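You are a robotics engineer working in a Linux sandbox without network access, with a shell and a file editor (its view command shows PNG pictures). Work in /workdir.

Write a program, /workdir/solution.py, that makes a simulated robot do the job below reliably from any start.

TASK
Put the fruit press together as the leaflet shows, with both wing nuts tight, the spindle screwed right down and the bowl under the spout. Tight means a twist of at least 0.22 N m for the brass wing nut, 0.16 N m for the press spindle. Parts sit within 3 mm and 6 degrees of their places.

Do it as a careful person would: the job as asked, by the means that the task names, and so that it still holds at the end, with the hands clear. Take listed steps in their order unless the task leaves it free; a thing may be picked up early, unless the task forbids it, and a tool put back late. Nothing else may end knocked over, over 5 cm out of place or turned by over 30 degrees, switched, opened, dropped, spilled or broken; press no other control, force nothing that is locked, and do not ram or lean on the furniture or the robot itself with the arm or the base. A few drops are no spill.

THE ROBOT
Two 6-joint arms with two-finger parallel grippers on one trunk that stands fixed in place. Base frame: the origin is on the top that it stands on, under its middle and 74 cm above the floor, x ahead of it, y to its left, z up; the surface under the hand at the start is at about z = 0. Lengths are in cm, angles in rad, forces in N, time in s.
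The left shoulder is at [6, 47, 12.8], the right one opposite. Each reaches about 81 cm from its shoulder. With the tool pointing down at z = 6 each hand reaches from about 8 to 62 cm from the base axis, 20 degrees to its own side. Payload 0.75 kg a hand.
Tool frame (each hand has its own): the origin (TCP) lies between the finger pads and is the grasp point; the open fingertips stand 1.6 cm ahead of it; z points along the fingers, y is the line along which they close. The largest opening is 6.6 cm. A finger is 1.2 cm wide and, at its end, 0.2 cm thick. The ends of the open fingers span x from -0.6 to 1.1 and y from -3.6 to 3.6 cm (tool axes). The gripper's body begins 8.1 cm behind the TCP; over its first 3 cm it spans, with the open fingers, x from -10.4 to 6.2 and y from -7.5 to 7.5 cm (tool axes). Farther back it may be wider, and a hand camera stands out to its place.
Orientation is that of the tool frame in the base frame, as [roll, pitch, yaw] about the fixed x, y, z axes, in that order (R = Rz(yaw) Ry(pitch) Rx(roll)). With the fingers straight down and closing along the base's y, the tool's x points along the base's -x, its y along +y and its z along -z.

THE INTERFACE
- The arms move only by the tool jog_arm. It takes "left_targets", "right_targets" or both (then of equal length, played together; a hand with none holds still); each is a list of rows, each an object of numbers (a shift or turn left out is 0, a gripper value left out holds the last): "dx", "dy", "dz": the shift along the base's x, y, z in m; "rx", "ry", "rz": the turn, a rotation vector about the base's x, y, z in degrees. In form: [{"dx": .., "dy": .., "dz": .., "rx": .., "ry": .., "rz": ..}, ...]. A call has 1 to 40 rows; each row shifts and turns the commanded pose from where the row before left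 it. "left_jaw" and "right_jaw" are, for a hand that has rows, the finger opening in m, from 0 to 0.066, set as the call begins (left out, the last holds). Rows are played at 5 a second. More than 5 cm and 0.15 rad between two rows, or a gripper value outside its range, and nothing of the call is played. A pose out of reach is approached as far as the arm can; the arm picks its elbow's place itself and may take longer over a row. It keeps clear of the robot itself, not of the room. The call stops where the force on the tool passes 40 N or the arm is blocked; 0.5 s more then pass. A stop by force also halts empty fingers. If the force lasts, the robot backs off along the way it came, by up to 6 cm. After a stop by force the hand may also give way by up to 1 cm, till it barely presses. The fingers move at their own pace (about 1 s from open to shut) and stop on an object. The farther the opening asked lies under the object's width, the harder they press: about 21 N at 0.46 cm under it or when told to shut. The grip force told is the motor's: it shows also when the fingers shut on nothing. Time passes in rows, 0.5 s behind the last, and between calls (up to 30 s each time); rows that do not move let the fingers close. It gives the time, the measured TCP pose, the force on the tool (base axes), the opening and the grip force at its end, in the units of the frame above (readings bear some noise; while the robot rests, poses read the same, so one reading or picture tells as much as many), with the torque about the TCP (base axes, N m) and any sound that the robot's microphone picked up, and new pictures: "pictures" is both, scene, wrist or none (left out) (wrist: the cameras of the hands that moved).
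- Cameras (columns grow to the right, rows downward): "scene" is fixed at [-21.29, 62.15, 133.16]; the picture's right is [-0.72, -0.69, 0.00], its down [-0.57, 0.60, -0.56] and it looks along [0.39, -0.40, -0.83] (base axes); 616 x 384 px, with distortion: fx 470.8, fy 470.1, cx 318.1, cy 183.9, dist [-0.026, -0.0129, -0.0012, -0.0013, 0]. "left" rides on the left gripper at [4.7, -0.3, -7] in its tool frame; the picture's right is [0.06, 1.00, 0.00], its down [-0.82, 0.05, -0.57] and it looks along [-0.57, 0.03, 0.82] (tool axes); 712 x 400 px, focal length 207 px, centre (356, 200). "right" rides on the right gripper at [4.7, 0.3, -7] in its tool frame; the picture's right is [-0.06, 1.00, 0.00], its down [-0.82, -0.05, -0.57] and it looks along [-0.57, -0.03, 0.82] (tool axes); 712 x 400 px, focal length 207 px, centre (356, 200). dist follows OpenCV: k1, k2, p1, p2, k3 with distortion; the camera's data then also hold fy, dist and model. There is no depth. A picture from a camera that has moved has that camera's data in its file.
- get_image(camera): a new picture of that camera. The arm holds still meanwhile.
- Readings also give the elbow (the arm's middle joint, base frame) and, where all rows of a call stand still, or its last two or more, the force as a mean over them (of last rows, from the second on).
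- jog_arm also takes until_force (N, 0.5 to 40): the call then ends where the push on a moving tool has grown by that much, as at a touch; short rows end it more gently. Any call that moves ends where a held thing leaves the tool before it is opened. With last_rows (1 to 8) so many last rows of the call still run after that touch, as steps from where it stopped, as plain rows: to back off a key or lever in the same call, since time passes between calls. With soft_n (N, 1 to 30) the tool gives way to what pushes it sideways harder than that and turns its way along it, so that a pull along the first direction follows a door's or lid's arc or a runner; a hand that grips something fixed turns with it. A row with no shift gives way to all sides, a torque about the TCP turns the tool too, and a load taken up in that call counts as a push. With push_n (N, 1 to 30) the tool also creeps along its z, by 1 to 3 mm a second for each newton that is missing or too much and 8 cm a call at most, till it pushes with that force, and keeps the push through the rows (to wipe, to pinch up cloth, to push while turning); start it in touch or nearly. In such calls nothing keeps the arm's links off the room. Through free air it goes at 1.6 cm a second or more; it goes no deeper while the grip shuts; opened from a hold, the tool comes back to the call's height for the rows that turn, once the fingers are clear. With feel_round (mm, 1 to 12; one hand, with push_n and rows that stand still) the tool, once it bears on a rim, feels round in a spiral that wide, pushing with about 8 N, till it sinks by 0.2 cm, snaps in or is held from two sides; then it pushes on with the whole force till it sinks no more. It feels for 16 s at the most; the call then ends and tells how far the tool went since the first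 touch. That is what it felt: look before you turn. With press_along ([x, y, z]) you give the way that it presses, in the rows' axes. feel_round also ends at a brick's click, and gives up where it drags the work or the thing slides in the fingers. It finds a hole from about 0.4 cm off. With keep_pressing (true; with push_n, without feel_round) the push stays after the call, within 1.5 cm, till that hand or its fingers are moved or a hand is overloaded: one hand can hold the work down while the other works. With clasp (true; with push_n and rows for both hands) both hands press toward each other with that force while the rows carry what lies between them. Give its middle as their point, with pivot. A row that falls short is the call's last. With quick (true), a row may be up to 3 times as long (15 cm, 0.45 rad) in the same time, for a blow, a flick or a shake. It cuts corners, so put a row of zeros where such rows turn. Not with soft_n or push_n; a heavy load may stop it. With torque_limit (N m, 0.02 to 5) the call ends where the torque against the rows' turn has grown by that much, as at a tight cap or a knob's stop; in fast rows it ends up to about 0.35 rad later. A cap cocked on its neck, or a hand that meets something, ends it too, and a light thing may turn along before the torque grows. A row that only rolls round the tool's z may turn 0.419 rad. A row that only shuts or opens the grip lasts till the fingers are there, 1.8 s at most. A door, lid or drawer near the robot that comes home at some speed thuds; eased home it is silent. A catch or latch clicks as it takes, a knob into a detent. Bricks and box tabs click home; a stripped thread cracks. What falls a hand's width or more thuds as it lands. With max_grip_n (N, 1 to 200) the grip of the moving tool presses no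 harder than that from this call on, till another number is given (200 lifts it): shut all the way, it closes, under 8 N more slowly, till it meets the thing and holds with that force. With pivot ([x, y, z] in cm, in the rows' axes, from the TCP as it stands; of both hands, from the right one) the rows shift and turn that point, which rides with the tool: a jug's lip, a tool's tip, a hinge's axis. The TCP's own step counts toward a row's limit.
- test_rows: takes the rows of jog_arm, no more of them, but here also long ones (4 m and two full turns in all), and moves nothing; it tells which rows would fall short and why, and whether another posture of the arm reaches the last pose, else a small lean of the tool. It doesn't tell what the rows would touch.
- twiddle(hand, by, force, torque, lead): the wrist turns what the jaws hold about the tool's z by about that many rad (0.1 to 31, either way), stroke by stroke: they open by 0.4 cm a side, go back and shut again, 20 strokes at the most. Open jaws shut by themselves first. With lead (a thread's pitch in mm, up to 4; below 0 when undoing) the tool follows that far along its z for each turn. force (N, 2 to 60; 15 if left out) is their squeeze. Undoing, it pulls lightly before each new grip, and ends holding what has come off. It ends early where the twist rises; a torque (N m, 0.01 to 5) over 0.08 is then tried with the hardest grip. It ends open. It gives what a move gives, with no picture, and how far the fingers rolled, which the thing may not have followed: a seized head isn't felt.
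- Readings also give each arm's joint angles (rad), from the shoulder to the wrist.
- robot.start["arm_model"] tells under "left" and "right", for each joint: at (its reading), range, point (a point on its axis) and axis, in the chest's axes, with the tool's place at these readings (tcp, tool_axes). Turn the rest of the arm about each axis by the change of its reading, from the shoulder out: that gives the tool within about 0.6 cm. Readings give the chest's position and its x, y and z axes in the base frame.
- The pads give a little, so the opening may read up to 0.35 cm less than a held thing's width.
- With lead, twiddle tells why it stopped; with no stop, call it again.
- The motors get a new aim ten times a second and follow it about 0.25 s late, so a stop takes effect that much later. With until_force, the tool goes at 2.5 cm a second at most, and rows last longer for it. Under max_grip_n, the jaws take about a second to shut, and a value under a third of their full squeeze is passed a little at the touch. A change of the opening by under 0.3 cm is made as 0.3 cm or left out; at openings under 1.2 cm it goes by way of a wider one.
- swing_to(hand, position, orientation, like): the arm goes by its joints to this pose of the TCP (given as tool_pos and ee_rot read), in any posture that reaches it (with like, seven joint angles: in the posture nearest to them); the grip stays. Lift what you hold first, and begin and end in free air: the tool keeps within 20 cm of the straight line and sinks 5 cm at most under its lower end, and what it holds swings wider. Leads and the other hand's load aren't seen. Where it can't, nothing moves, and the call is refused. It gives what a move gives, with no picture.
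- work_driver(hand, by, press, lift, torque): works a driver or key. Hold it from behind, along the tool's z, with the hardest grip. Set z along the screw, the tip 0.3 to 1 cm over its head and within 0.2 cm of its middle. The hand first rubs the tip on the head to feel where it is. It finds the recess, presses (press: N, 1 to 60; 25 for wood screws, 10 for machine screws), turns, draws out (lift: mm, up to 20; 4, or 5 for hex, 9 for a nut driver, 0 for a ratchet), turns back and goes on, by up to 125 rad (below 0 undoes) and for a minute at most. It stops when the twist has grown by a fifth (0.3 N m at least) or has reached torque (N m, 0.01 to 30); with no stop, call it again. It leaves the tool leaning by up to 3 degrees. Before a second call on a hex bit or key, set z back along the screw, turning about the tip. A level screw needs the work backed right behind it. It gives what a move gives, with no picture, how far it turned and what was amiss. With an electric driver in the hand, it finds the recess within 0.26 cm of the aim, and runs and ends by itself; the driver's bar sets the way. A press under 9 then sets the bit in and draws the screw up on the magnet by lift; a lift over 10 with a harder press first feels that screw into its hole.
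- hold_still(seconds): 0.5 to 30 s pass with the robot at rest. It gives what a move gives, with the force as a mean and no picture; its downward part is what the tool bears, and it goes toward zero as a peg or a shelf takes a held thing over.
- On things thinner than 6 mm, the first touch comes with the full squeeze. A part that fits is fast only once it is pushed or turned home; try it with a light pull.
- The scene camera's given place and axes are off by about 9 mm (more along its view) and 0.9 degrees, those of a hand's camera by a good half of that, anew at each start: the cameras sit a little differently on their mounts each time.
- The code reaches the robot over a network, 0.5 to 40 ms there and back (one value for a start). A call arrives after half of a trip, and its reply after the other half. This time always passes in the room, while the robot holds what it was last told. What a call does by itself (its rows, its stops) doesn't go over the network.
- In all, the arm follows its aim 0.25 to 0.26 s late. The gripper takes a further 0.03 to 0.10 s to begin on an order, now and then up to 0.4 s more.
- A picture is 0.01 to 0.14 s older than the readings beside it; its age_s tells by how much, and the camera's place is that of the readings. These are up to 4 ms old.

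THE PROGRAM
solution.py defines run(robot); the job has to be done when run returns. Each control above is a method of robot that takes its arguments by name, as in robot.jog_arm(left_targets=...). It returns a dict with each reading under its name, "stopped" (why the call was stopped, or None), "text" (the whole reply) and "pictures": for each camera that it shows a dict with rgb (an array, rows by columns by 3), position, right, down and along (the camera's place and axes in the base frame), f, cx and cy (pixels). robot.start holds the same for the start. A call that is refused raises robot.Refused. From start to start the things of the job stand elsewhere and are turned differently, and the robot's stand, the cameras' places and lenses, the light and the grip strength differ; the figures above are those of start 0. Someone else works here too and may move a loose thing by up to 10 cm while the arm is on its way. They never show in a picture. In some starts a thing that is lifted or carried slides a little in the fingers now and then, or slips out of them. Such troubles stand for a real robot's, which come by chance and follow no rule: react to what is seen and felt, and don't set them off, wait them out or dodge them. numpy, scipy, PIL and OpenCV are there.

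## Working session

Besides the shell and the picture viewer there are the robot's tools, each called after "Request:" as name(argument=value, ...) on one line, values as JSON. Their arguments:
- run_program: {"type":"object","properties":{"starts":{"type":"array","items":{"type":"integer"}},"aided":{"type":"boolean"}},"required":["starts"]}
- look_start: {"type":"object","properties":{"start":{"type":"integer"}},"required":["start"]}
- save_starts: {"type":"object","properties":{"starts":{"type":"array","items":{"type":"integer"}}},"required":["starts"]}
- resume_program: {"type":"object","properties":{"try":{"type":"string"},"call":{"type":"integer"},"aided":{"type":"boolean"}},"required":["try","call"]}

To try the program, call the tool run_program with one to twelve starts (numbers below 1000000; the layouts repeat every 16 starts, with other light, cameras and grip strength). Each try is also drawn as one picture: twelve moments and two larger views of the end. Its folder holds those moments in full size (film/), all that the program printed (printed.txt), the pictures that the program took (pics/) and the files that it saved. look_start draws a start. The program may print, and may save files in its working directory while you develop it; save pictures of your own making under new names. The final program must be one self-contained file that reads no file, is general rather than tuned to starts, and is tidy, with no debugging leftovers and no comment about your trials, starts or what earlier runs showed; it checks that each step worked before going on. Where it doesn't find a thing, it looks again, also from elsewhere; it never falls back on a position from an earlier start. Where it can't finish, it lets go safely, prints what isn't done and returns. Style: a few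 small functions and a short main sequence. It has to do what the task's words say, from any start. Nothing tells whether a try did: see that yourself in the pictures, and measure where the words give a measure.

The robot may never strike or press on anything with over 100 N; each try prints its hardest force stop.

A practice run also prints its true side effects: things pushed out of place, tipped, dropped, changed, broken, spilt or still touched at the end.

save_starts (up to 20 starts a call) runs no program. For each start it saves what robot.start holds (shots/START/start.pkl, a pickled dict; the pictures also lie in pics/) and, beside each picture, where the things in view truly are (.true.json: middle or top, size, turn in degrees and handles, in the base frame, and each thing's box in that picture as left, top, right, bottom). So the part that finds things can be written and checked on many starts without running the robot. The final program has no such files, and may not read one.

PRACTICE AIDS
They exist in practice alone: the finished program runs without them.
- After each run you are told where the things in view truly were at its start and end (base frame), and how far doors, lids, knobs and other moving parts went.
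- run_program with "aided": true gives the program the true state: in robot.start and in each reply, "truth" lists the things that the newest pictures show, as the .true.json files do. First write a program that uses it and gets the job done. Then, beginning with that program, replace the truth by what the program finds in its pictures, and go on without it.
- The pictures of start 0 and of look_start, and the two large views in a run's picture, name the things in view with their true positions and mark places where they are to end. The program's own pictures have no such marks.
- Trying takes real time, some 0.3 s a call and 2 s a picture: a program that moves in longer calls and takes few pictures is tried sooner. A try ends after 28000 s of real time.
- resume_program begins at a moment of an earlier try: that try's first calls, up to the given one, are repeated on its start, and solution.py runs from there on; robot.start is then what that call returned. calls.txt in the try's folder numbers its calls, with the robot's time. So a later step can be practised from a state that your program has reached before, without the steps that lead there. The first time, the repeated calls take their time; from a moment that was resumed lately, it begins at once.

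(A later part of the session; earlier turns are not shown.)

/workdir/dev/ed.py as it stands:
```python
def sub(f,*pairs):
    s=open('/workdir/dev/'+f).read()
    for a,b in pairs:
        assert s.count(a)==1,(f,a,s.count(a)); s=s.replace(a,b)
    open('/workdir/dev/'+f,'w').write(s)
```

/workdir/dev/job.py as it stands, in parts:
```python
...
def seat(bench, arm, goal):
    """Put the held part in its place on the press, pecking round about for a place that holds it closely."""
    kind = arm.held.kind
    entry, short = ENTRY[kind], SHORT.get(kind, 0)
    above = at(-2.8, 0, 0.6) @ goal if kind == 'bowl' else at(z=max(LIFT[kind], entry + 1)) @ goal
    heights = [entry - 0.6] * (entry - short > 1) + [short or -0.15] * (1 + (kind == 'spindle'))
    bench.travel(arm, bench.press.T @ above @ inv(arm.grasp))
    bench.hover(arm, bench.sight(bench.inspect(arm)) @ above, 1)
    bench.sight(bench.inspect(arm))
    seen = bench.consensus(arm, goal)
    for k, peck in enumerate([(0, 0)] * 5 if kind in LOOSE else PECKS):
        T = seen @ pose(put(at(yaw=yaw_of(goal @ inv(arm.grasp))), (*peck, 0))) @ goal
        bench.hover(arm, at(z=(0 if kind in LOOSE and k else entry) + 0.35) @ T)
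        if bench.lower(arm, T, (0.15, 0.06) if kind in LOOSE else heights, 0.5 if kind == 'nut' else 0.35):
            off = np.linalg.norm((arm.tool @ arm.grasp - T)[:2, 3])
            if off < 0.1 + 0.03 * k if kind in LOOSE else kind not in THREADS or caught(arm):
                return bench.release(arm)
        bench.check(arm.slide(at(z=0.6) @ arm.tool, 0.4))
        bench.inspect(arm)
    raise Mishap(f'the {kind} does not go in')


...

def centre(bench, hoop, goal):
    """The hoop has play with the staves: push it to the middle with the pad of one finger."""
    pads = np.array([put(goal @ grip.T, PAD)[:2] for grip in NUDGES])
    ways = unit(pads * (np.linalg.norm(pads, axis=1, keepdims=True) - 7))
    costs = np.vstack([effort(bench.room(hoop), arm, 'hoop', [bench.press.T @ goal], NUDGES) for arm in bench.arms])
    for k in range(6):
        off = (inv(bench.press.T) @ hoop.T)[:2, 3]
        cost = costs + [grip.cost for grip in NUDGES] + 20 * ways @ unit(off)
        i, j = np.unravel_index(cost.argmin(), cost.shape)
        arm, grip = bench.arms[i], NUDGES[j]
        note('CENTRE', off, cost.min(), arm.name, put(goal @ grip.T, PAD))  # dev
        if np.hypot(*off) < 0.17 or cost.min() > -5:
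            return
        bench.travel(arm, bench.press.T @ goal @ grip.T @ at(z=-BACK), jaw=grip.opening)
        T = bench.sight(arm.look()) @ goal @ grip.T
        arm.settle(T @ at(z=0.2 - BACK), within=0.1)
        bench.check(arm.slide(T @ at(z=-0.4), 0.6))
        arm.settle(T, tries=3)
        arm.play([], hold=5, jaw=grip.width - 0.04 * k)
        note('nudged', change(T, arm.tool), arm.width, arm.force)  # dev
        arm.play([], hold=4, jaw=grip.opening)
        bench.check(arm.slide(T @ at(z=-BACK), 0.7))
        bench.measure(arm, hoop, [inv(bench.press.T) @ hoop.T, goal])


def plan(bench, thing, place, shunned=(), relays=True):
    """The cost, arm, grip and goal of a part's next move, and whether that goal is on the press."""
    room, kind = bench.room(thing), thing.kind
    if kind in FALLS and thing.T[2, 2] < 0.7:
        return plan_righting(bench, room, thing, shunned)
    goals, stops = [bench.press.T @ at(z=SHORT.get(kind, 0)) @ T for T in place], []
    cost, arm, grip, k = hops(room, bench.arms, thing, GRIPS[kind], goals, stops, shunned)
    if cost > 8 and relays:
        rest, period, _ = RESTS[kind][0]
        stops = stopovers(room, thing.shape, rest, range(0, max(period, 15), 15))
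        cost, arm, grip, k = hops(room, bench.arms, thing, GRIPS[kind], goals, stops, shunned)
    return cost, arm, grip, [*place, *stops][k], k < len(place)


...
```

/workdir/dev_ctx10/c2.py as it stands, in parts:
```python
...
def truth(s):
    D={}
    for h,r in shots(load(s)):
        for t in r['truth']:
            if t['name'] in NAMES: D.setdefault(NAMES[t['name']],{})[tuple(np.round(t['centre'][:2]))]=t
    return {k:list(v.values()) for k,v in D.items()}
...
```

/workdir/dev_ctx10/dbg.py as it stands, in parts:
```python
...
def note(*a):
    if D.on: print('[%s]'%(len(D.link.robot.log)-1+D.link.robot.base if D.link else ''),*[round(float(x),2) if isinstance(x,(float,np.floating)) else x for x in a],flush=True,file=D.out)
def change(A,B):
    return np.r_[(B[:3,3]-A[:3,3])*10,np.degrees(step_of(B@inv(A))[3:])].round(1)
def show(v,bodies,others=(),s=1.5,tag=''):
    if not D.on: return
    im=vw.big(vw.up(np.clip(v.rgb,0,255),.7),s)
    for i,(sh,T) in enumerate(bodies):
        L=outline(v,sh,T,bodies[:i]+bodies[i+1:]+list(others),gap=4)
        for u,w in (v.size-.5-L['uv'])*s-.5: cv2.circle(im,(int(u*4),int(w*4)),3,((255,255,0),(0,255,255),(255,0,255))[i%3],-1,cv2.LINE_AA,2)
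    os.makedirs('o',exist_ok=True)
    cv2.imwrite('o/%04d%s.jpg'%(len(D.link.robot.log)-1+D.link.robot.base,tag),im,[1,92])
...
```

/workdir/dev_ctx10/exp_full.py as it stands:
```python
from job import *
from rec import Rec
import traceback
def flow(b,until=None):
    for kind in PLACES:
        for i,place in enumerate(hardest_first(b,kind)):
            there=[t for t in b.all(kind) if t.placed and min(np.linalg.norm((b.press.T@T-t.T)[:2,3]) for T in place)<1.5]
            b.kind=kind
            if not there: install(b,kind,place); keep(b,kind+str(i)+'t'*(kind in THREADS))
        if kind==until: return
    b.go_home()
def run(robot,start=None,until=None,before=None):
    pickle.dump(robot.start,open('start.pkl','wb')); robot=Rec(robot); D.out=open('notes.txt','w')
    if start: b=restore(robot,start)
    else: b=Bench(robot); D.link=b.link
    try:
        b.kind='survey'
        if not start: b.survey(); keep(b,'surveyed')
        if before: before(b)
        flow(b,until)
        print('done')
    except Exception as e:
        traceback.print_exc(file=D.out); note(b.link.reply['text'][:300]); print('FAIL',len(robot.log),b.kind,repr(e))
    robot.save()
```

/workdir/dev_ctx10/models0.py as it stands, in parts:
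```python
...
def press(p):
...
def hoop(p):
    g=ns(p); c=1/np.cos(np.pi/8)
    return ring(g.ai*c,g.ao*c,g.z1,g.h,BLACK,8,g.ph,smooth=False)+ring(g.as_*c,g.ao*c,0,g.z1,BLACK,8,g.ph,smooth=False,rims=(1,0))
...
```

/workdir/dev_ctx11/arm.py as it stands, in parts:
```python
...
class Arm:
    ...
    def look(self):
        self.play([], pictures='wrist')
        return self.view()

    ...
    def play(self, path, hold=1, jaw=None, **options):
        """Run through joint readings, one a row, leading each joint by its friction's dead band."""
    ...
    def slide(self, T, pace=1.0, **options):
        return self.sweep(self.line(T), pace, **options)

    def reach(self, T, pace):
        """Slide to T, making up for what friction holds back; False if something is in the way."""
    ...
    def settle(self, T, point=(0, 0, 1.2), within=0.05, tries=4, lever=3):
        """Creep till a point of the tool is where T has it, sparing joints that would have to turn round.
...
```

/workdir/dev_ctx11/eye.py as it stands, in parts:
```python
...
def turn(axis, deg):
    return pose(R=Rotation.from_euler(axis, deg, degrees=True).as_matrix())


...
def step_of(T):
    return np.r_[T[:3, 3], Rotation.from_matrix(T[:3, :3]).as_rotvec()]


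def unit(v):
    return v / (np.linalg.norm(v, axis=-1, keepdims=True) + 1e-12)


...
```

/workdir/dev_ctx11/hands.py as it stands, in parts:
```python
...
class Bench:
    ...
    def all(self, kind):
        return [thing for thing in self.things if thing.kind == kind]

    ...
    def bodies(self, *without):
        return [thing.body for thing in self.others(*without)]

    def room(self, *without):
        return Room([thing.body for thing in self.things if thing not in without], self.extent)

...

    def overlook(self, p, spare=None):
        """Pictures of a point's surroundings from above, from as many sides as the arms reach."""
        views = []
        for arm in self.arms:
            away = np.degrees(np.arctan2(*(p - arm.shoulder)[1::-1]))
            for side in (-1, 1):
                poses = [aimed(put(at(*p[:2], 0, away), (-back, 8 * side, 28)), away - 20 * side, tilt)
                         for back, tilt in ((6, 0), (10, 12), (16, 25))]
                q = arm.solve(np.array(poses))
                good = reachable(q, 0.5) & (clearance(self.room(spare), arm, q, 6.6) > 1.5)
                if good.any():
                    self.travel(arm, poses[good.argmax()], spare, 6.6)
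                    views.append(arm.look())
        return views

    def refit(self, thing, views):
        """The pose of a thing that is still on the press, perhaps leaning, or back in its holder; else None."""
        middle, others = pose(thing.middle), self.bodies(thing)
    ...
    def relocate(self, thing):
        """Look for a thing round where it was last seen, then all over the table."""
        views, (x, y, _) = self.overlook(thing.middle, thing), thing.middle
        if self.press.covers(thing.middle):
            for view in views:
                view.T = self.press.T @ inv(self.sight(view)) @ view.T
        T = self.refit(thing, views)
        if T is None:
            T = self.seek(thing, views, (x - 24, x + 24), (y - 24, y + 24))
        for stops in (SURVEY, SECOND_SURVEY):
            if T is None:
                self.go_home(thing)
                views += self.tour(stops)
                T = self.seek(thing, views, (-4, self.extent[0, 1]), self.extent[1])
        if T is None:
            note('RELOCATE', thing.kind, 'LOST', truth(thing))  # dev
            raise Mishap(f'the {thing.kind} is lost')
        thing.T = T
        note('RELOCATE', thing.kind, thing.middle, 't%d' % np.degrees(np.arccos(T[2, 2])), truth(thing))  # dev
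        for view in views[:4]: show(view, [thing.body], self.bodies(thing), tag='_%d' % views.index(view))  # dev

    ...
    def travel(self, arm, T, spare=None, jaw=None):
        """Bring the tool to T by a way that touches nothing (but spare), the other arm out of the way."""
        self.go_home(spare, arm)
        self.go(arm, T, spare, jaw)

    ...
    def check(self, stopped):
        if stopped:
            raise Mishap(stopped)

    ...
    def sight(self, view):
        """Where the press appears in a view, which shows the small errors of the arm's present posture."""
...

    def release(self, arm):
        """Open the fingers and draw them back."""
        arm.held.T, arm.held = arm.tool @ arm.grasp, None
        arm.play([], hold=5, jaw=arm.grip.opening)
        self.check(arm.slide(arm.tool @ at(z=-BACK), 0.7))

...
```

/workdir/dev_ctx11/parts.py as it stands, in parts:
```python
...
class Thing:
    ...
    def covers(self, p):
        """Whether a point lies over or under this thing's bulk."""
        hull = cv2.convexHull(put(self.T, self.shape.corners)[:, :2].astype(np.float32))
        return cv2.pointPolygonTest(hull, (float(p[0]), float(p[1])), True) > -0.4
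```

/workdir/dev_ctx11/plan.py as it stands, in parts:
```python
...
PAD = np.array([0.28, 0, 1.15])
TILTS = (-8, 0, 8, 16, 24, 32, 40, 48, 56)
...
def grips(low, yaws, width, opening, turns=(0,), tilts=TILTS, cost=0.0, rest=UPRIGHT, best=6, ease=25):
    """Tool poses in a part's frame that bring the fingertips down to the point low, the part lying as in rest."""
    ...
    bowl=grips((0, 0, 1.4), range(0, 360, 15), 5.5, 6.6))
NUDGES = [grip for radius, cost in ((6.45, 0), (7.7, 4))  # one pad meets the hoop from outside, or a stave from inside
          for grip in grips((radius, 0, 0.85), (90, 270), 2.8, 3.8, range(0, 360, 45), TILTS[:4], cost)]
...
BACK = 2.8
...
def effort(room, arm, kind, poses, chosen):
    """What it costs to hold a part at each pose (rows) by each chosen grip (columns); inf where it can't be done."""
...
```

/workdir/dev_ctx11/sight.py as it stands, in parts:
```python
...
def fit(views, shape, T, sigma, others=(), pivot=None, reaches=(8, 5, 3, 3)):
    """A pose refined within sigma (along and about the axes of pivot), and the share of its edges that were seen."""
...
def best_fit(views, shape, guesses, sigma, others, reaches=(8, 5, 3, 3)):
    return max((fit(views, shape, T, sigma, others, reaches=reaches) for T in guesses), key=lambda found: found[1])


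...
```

```bash
cd /workdir/dev; python - <<'EOF'
from ed import sub
s=open('job.py').read()
a=s.index('def centre('); b=s.index('def plan(')
new='''def look_into_basket(bench, hoop):
    """How far the hoop lies off the middle, and the ways to the staves that lean in behind its flange."""
    views, caught_behind = bench.survey_press(), []
    hoop.T, support = fit(views, hoop.shape, hoop.T, (0.4, 0.4, 0.2, 0.02, 0.02, 0.05), bench.bodies(hoop))
    for stave in bench.all('stave'):
        foot = (inv(bench.press.T) @ stave.T)[:2, 3]
        upright = bench.press.T @ at(*foot, FLOOR, np.degrees(np.arctan2(*foot[::-1])))
        T, seen = best_fit(views, stave.shape, [upright, upright @ turn('y', -6)], (0.1, 0.1, 0.05, 0.01, 0.03, 0.01),
                           bench.bodies(stave), (5, 3, 3))
        note('lean', foot, seen, np.degrees(step_of(inv(upright) @ T)[4]), put(inv(upright) @ T, (0, 0, 8))[0], truth(stave, bench.press))  # dev
        if put(inv(upright) @ T, (0, 0, 8))[0] < -0.5:
            caught_behind.append(unit(foot))
    note('basket', support, (inv(bench.press.T) @ hoop.T)[:3, 3], len(views), truth(hoop, bench.press))  # dev
    for view in views: show(view, [hoop.body] + [t.body for t in bench.all('stave')], bench.bodies(hoop, *bench.all('stave')), tag='_%d' % views.index(view))  # dev
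    return (inv(bench.press.T) @ hoop.T)[:2, 3], caught_behind


def pinch(bench, arm, grip, goal, lift):
    """Pinch the hoop to a stave where the two belong; lifting them a little frees the staves beside."""
    bench.travel(arm, bench.press.T @ goal @ grip.T @ at(z=-BACK), jaw=grip.opening)
    T = bench.sight(arm.look()) @ goal @ grip.T
    arm.settle(T @ at(z=0.2 - BACK), within=0.1)
    bench.check(arm.slide(T @ at(z=-0.4), 0.6))
    arm.settle(T, tries=3)
    arm.play([], hold=5, jaw=0)
    note('pinched', change(T, arm.tool), arm.width, arm.force)  # dev
    if lift:
        arm.slide(at(z=0.7) @ T, 0.3)
        note('lifted', change(T, arm.tool), arm.width, arm.force)  # dev
        arm.slide(at(z=0.1) @ T, 0.3)
    arm.settle(T, tries=3)
    note('settled', change(T, arm.tool), arm.width, arm.force)  # dev
    arm.play([], hold=5, jaw=grip.opening)
    bench.check(arm.slide(T @ at(z=-BACK), 0.7))


def centre(bench, hoop, goal):
    """The hoop has play with the staves: see to it that it lies in the middle and that they stand upright."""
    ways = unit(np.array([put(goal @ grip.T, PAD)[:2] for grip in PINCHES]))
    costs = np.vstack([effort(bench.room(hoop), arm, 'hoop', [bench.press.T @ goal], PINCHES) for arm in bench.arms])
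    for _ in range(6):
        off, leaning = look_into_basket(bench, hoop)
        if np.hypot(*off) < 0.15 and not leaning:
            return
        amiss = abs(ways @ leaning[0] - 0.7) if leaning else 1 - abs(ways @ unit(off))
        i, j = np.unravel_index((costs + [grip.cost for grip in PINCHES] + 20 * amiss).argmin(), costs.shape)
        note('CENTRE', off, leaning, bench.arms[i].name, ways[j], costs[i, j])  # dev
        pinch(bench, bench.arms[i], PINCHES[j], goal, bool(leaning))
        costs[i, ways @ ways[j] > 0.9] += 3


'''
open('job.py','w').write(s[:a]+new+s[b:])
s=open('plan.py').read()
a=s.index('NUDGES ='); b=s.index('LIFT =')
open('plan.py','w').write(s[:a]+"PINCHES = grips((7.03, 0, 0.7), (90, 270), 1.55, 4.2, range(0, 360, 45), TILTS[:5])\n"+s[b:])
sub('hands.py',('''    def overlook(self, p, spare=None):
        """Pictures of a point's surroundings from above, from as many sides as the arms reach."""
''','''    def overlook(self, p, spare=None):
        """Pictures of a point's surroundings from above, from as many sides as the arms reach.

        Those of the press are lined up with it."""
'''),('''                    views.append(arm.look())
        return views
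''','''                    views.append(arm.look())
        for view in views if self.press.covers(p) else ():
            view.T = self.press.T @ inv(self.sight(view)) @ view.T
        return views
'''),('''        if self.press.covers(thing.middle):
            for view in views:
                view.T = self.press.T @ inv(self.sight(view)) @ view.T
''',''),('''    def release(self, arm):
        """Open the fingers and draw them back."""
        arm.held.T, arm.held = arm.tool @ arm.grasp, None
        arm.play([], hold=5, jaw=arm.grip.opening)
''','''    def release(self, arm, opening=None):
        """Open the fingers and draw them back."""
        arm.held.T, arm.held = arm.tool @ arm.grasp, None
        arm.play([], hold=5, jaw=opening or arm.grip.opening)
'''))
sub('job.py',("bench.survey_press()","bench.overlook(hoop.middle)"),("""                return bench.release(arm)
        bench.check(arm.slide(at(z=0.6)""","""                return bench.release(arm, arm.width + 0.7 if short else None)
        bench.check(arm.slide(at(z=0.6)"""))
EOF
cat > exp.py <<'EOF'
import exp_full,os
from job import *
def before(b):
    centre(b,b.all('hoop')[0],PLACES['hoop'][0][0])
def run(robot):
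    src=open('/workdir/dev/src.txt').read().strip()
    exp_full.run(robot,src,'hoop',before)
EOF
echo /workdir/runs/045_start83/hoop0.pkl > src.txt; grep -n "^374\|^ *374" /workdir/runs/045_start83/calls.txt | cut -c1-150; python -c "import job"
```

```text
374:374 719.2 s jog_arm
```

Request:
resume_program(try="045_start83", call=374, aided=true)

```text
start 83: the program ran to its end; ended at 887 s after 80 calls; force stops 0; side effects: none; picture: runs/046_start83/film.png
truly, at the start (base frame, cm): press stave middle [42.9, 42.6, 4.6], turned -99.0 degrees; press stave middle [42.3, 38.6, 4.6], turned -99.0 degrees; press stave middle [41.7, 34.7, 4.6], turned -99.0 degrees; press stave middle [41.0, 30.7, 4.6], turned -99.0 degrees; press stave middle [49.5, 41.5, 4.6], turned -99.0 degrees; press stave middle [48.8, 37.5, 4.6], turned -99.0 degrees; press stave middle [48.2, 33.6, 4.6], turned -99.0 degrees; press stave middle [47.5, 29.7, 4.6], turned -99.0 degrees; press hoop middle [58.6, 59.9, 0.9], turned 134.0 degrees; drain grid middle [22.7, 41.4, 0.8], turned 126.0 degrees; pressing plate middle [39.8, -13.4, 1.9], turned 19.0 degrees; packing block middle [21.5, -20.4, 1.2], turned 4.0 degrees; cross beam middle [51.7, -25.7, 1.1], turned -90.0 degrees; cider bowl middle [23.4, -11.4, 1.7], turned -138.0 degrees; brass wing nut middle [31.6, -32.4, 1.1], turned -25.0 degrees; brass wing nut middle [18.7, -34.2, 1.1], turned 20.0 degrees
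truly, at the end (base frame, cm): press stave middle [47.3, 7.5, 10.4], turned 157.0 degrees; press stave middle [43.6, 3.7, 10.4], turned -67.0 degrees; press stave middle [47.3, 12.6, 10.4], turned -158.0 degrees; press stave middle [34.7, 7.4, 10.4], turned -157.0 degrees; press stave middle [34.7, 12.6, 10.4], turned 157.0 degrees; press stave middle [38.4, 3.7, 10.4], turned -113.0 degrees; press stave middle [43.6, 16.3, 10.4], turned -112.0 degrees; press stave middle [38.4, 16.3, 10.4], turned 113.0 degrees; press hoop middle [41.0, 9.9, 13.9], turned 158.0 degrees; pressing plate middle [41.0, 10.0, 9.9], turned 21.0 degrees; packing block middle [41.1, 10.0, 13.0], turned 90.0 degrees; cross beam middle [51.7, -25.7, 1.1], turned -90.0 degrees; cider bowl middle [23.4, -11.4, 1.7], turned -138.0 degrees; brass wing nut middle [31.6, -32.4, 1.1], turned -25.0 degrees; brass wing nut middle [18.7, -34.2, 1.1], turned 20.0 degrees; press spindle middle [50.1, -45.5, 1.1], turned 83.0 degrees
done
```

```bash
cd /workdir/dev; grep -v "\] press" /workdir/runs/046_start83/notes.txt | cut -c1-150; ls /workdir/runs/046_start83/o
```

```text
[374] travel left [2.7] 9
[376] travel left [3.1] 8
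[378] travel left [3.1] 12
[379] travel right [2.1] 18
[381] travel right [3.1] 8
[383] lean [-2.61  6.29] 0.57 0.02 0.0 T [-2.6  6.3 10.4] y113 t0 f6.4
[383] lean [-6.29 -2.61] 0.58 0.53 0.02 T [-6.2 -2.6 10.4] y-157 t0 f6.4
[383] lean [2.61 6.29] 0.53 -5.63 -0.69 T [ 2.4  6.  10.4] y-112 t6 f6.4
[383] lean [6.29 2.61] 0.65 -1.16 -0.12 T [ 6.3  2.6 10.4] y-157 t0 f6.4
[383] lean [-2.61 -6.29] 0.47 -0.38 0.02 T [-2.6 -6.3 10.4] y-113 t0 f6.4
[383] lean [ 2.61 -6.29] 0.6 -0.37 -0.04 T [ 2.6 -6.3 10.4] y-67 t0 f6.4
[383] lean [-6.29  2.61] 0.61 -0.35 0.01 T [-6.3  2.6 10.4] y157 t0 f6.4
[383] lean [ 6.29 -2.61] 0.63 -0.79 -0.12 T [ 6.3 -2.5 10.4] y157 t0 f6.4
[383] basket 0.6 [-0.05 -0.08 12.98] 4 T [ 0.  -0.1 13.9] y157 t0 f13.0
[383] CENTRE [-0.05 -0.08] [array([0.38, 0.92])] left [-0.38  0.92] 0.0
[383] travel right [2.1] 21
[384] travel left [2.7, 1.9] 13
[391] pinched [0.2 0.2 0.4 0.1 0.1 0.1] 1.45 [-1.1  0.9  2.4]
[392] lifted [-0.2 -0.1  3.5  0.1  0.2  0. ] 1.45 [ 0.8  0.8 -5.1]
[396] settled [-0.1 -0.3  1.1 -0.2 -0.2  0. ] 1.45 [ 3.3 -2.7  1.8]
[398] travel left [1.9] 9
[400] travel left [3.1] 8
[402] travel left [3.1] 12
[403] travel right [2.1] 18
[405] travel right [3.1] 8
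[407] lean [-2.61  6.29] 0.56 0.13 0.02 T [-2.6  6.3 10.4] y113 t0 f6.4
[407] lean [-6.29 -2.61] 0.59 0.54 0.01 T [-6.2 -2.6 10.4] y-157 t0 f6.4
[407] lean [2.61 6.29] 0.53 -5.7 -0.69 T [ 2.5  6.  10.4] y-112 t6 f6.4
[407] lean [6.29 2.61] 0.65 -0.95 -0.11 T [ 6.3  2.6 10.4] y-157 t0 f6.4
[407] lean [-2.61 -6.29] 0.52 0.13 0.08 T [-2.6 -6.3 10.4] y-113 t0 f6.4
[407] lean [ 2.61 -6.29] 0.6 -0.36 -0.08 T [ 2.6 -6.3 10.4] y-67 t0 f6.4
[407] lean [-6.29  2.61] 0.58 0.22 0.04 T [-6.3  2.6 10.4] y157 t0 f6.4
[407] lean [ 6.29 -2.61] 0.61 -1.34 -0.14 T [ 6.3 -2.5 10.4] y157 t0 f6.4
[407] basket 0.6 [-0.04 -0.08 12.98] 4 T [ 0.  -0.1 13.9] y158 t0 f13.0
[407] CENTRE [-0.04 -0.08] [array([0.38, 0.92])] left [0.92 0.38] 0.01
[407] travel right [2.1] 21
[408] travel left [2.2] 16
[416] pinched [-0.4  1.7 -3.5  0.5  0.3 -0.4] 1.45 [-0.7  3.2  1.2]
[417] lifted [-0.8  0.1  5.3  0.4  0.1 -0.2] 1.45 [-4.6  4.4 -5.9]
[421] settled [ 0.8 -0.  -3.  -0.2  0.2  0.2] 1.45 [ 4.8 -3.5  1. ]
[423] travel left [1.9] 9
[425] travel left [3.1] 8
[427] travel left [3.1] 12
[428] travel right [2.1, 3.1] 16
[430] travel right [3.1] 8
[432] lean [-2.61  6.29] 0.56 -0.26 -0.09 T [-2.6  6.2 10.4] y113 t1 f6.4
[432] lean [-6.29 -2.61] 0.56 0.55 0.04 T [-6.3 -2.6 10.4] y-157 t0 f6.4
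[432] lean [2.61 6.29] 0.54 -5.7 -0.66 T [ 2.4  6.  10.4] y-112 t6 f6.4
[432] lean [6.29 2.61] 0.63 -1.06 -0.08 T [ 6.3  2.5 10.4] y-158 t0 f6.4
[432] lean [-2.61 -6.29] 0.53 -0.96 -0.1 T [-2.6 -6.2 10.4] y-113 t0 f6.4
[432] lean [ 2.61 -6.29] 0.59 -3.87 -0.19 T [ 2.6 -6.3 10.4] y-67 t0 f6.4
[432] lean [-6.29  2.61] 0.61 -0.48 0.0 T [-6.3  2.6 10.4] y157 t0 f6.4
[432] lean [ 6.29 -2.61] 0.62 -0.3 -0.18 T [ 6.2 -2.5 10.4] y157 t1 f6.4
[432] basket 0.59 [-0.09 -0.19 13.  ] 4 T [-0.1 -0.2 13.9] y157 t0 f13.0
[432] CENTRE [-0.09 -0.19] [array([0.38, 0.92])] left [-0.38  0.92] 3.0
[432] travel right [2.1] 21
[433] travel left [2.8, 1.9] 13
[441] pinched [0.2 0.2 0.2 0.2 0.  0.2] 1.45 [ 0.1 -0.2  3.8]
[442] lifted [0.  0.1 2.8 0.2 0.2 0.2] 1.45 [-0.4  0.1 -4. ]
[443] settled [0.3 0.1 1.1 0.  0.1 0.1] 1.45 [ 4.  -3.4  0.3]
[445] travel left [2.0] 9
[447] travel left [3.1] 8
[449] travel left [3.1] 12
[450] travel right [2.1, 3.1] 16
[452] travel right [3.1] 8
[454] lean [-2.61  6.29] 0.56 -0.02 0.01 T [-2.6  6.3 10.4] y113 t0 f6.4
[454] lean [-6.29 -2.61] 0.56 0.47 0.02 T [-6.3 -2.6 10.4] y-157 t0 f6.4
[454] lean [2.61 6.29] 0.55 -0.18 0.05 T [ 2.6  6.3 10.4] y-112 t0 f6.4
[454] lean [6.29 2.61] 0.64 0.47 0.06 T [ 6.3  2.6 10.4] y-158 t0 f6.4
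[454] lean [-2.61 -6.29] 0.51 -0.65 0.03 T [-2.6 -6.3 10.4] y-113 t0 f6.4
[454] lean [ 2.61 -6.29] 0.59 -0.75 -0.06 T [ 2.6 -6.3 10.4] y-67 t0 f6.4
[454] lean [-6.29  2.61] 0.58 -0.22 0.0 T [-6.3  2.6 10.4] y157 t0 f6.4
[454] lean [ 6.29 -2.61] 0.58 -0.25 -0.14 T [ 6.3 -2.5 10.4] y157 t0 f6.4
[454] basket 0.59 [-0.01 -0.08 12.99] 4 T [ 0.  -0.1 13.9] y158 t0 f13.0
0383.jpg
0383_0.jpg
0383_1.jpg
0383_2.jpg
0383_3.jpg
0386.jpg
0407.jpg
0407_0.jpg
0407_1.jpg
0407_2.jpg
0407_3.jpg
0410.jpg
0432.jpg
0432_0.jpg
0432_1.jpg
0432_2.jpg
0432_3.jpg
0435.jpg
0454.jpg
0454_0.jpg
0454_1.jpg
0454_2.jpg
0454_3.jpg
```

```bash
cd /workdir/dev; python - <<'EOF'
from ed import sub
sub('job.py',("""        arm.slide(at(z=0.7) @ T, 0.3)
""","""        arm.reach(at(z=1) @ T, 0.3)
"""))
EOF
cat > exp.py <<'EOF'
import exp_full,job,numpy as np
real=job.look_into_basket; first=[True]
def forced(b,hoop):
    off,leaning=real(b,hoop)
    if first[0] and np.hypot(*off)<0.16: off=off/np.hypot(*off)*0.16
    first[0]=False
    return off,leaning
job.look_into_basket=forced
run=exp_full.run
EOF
python -c "import exp"
```

```text
(no output)
```

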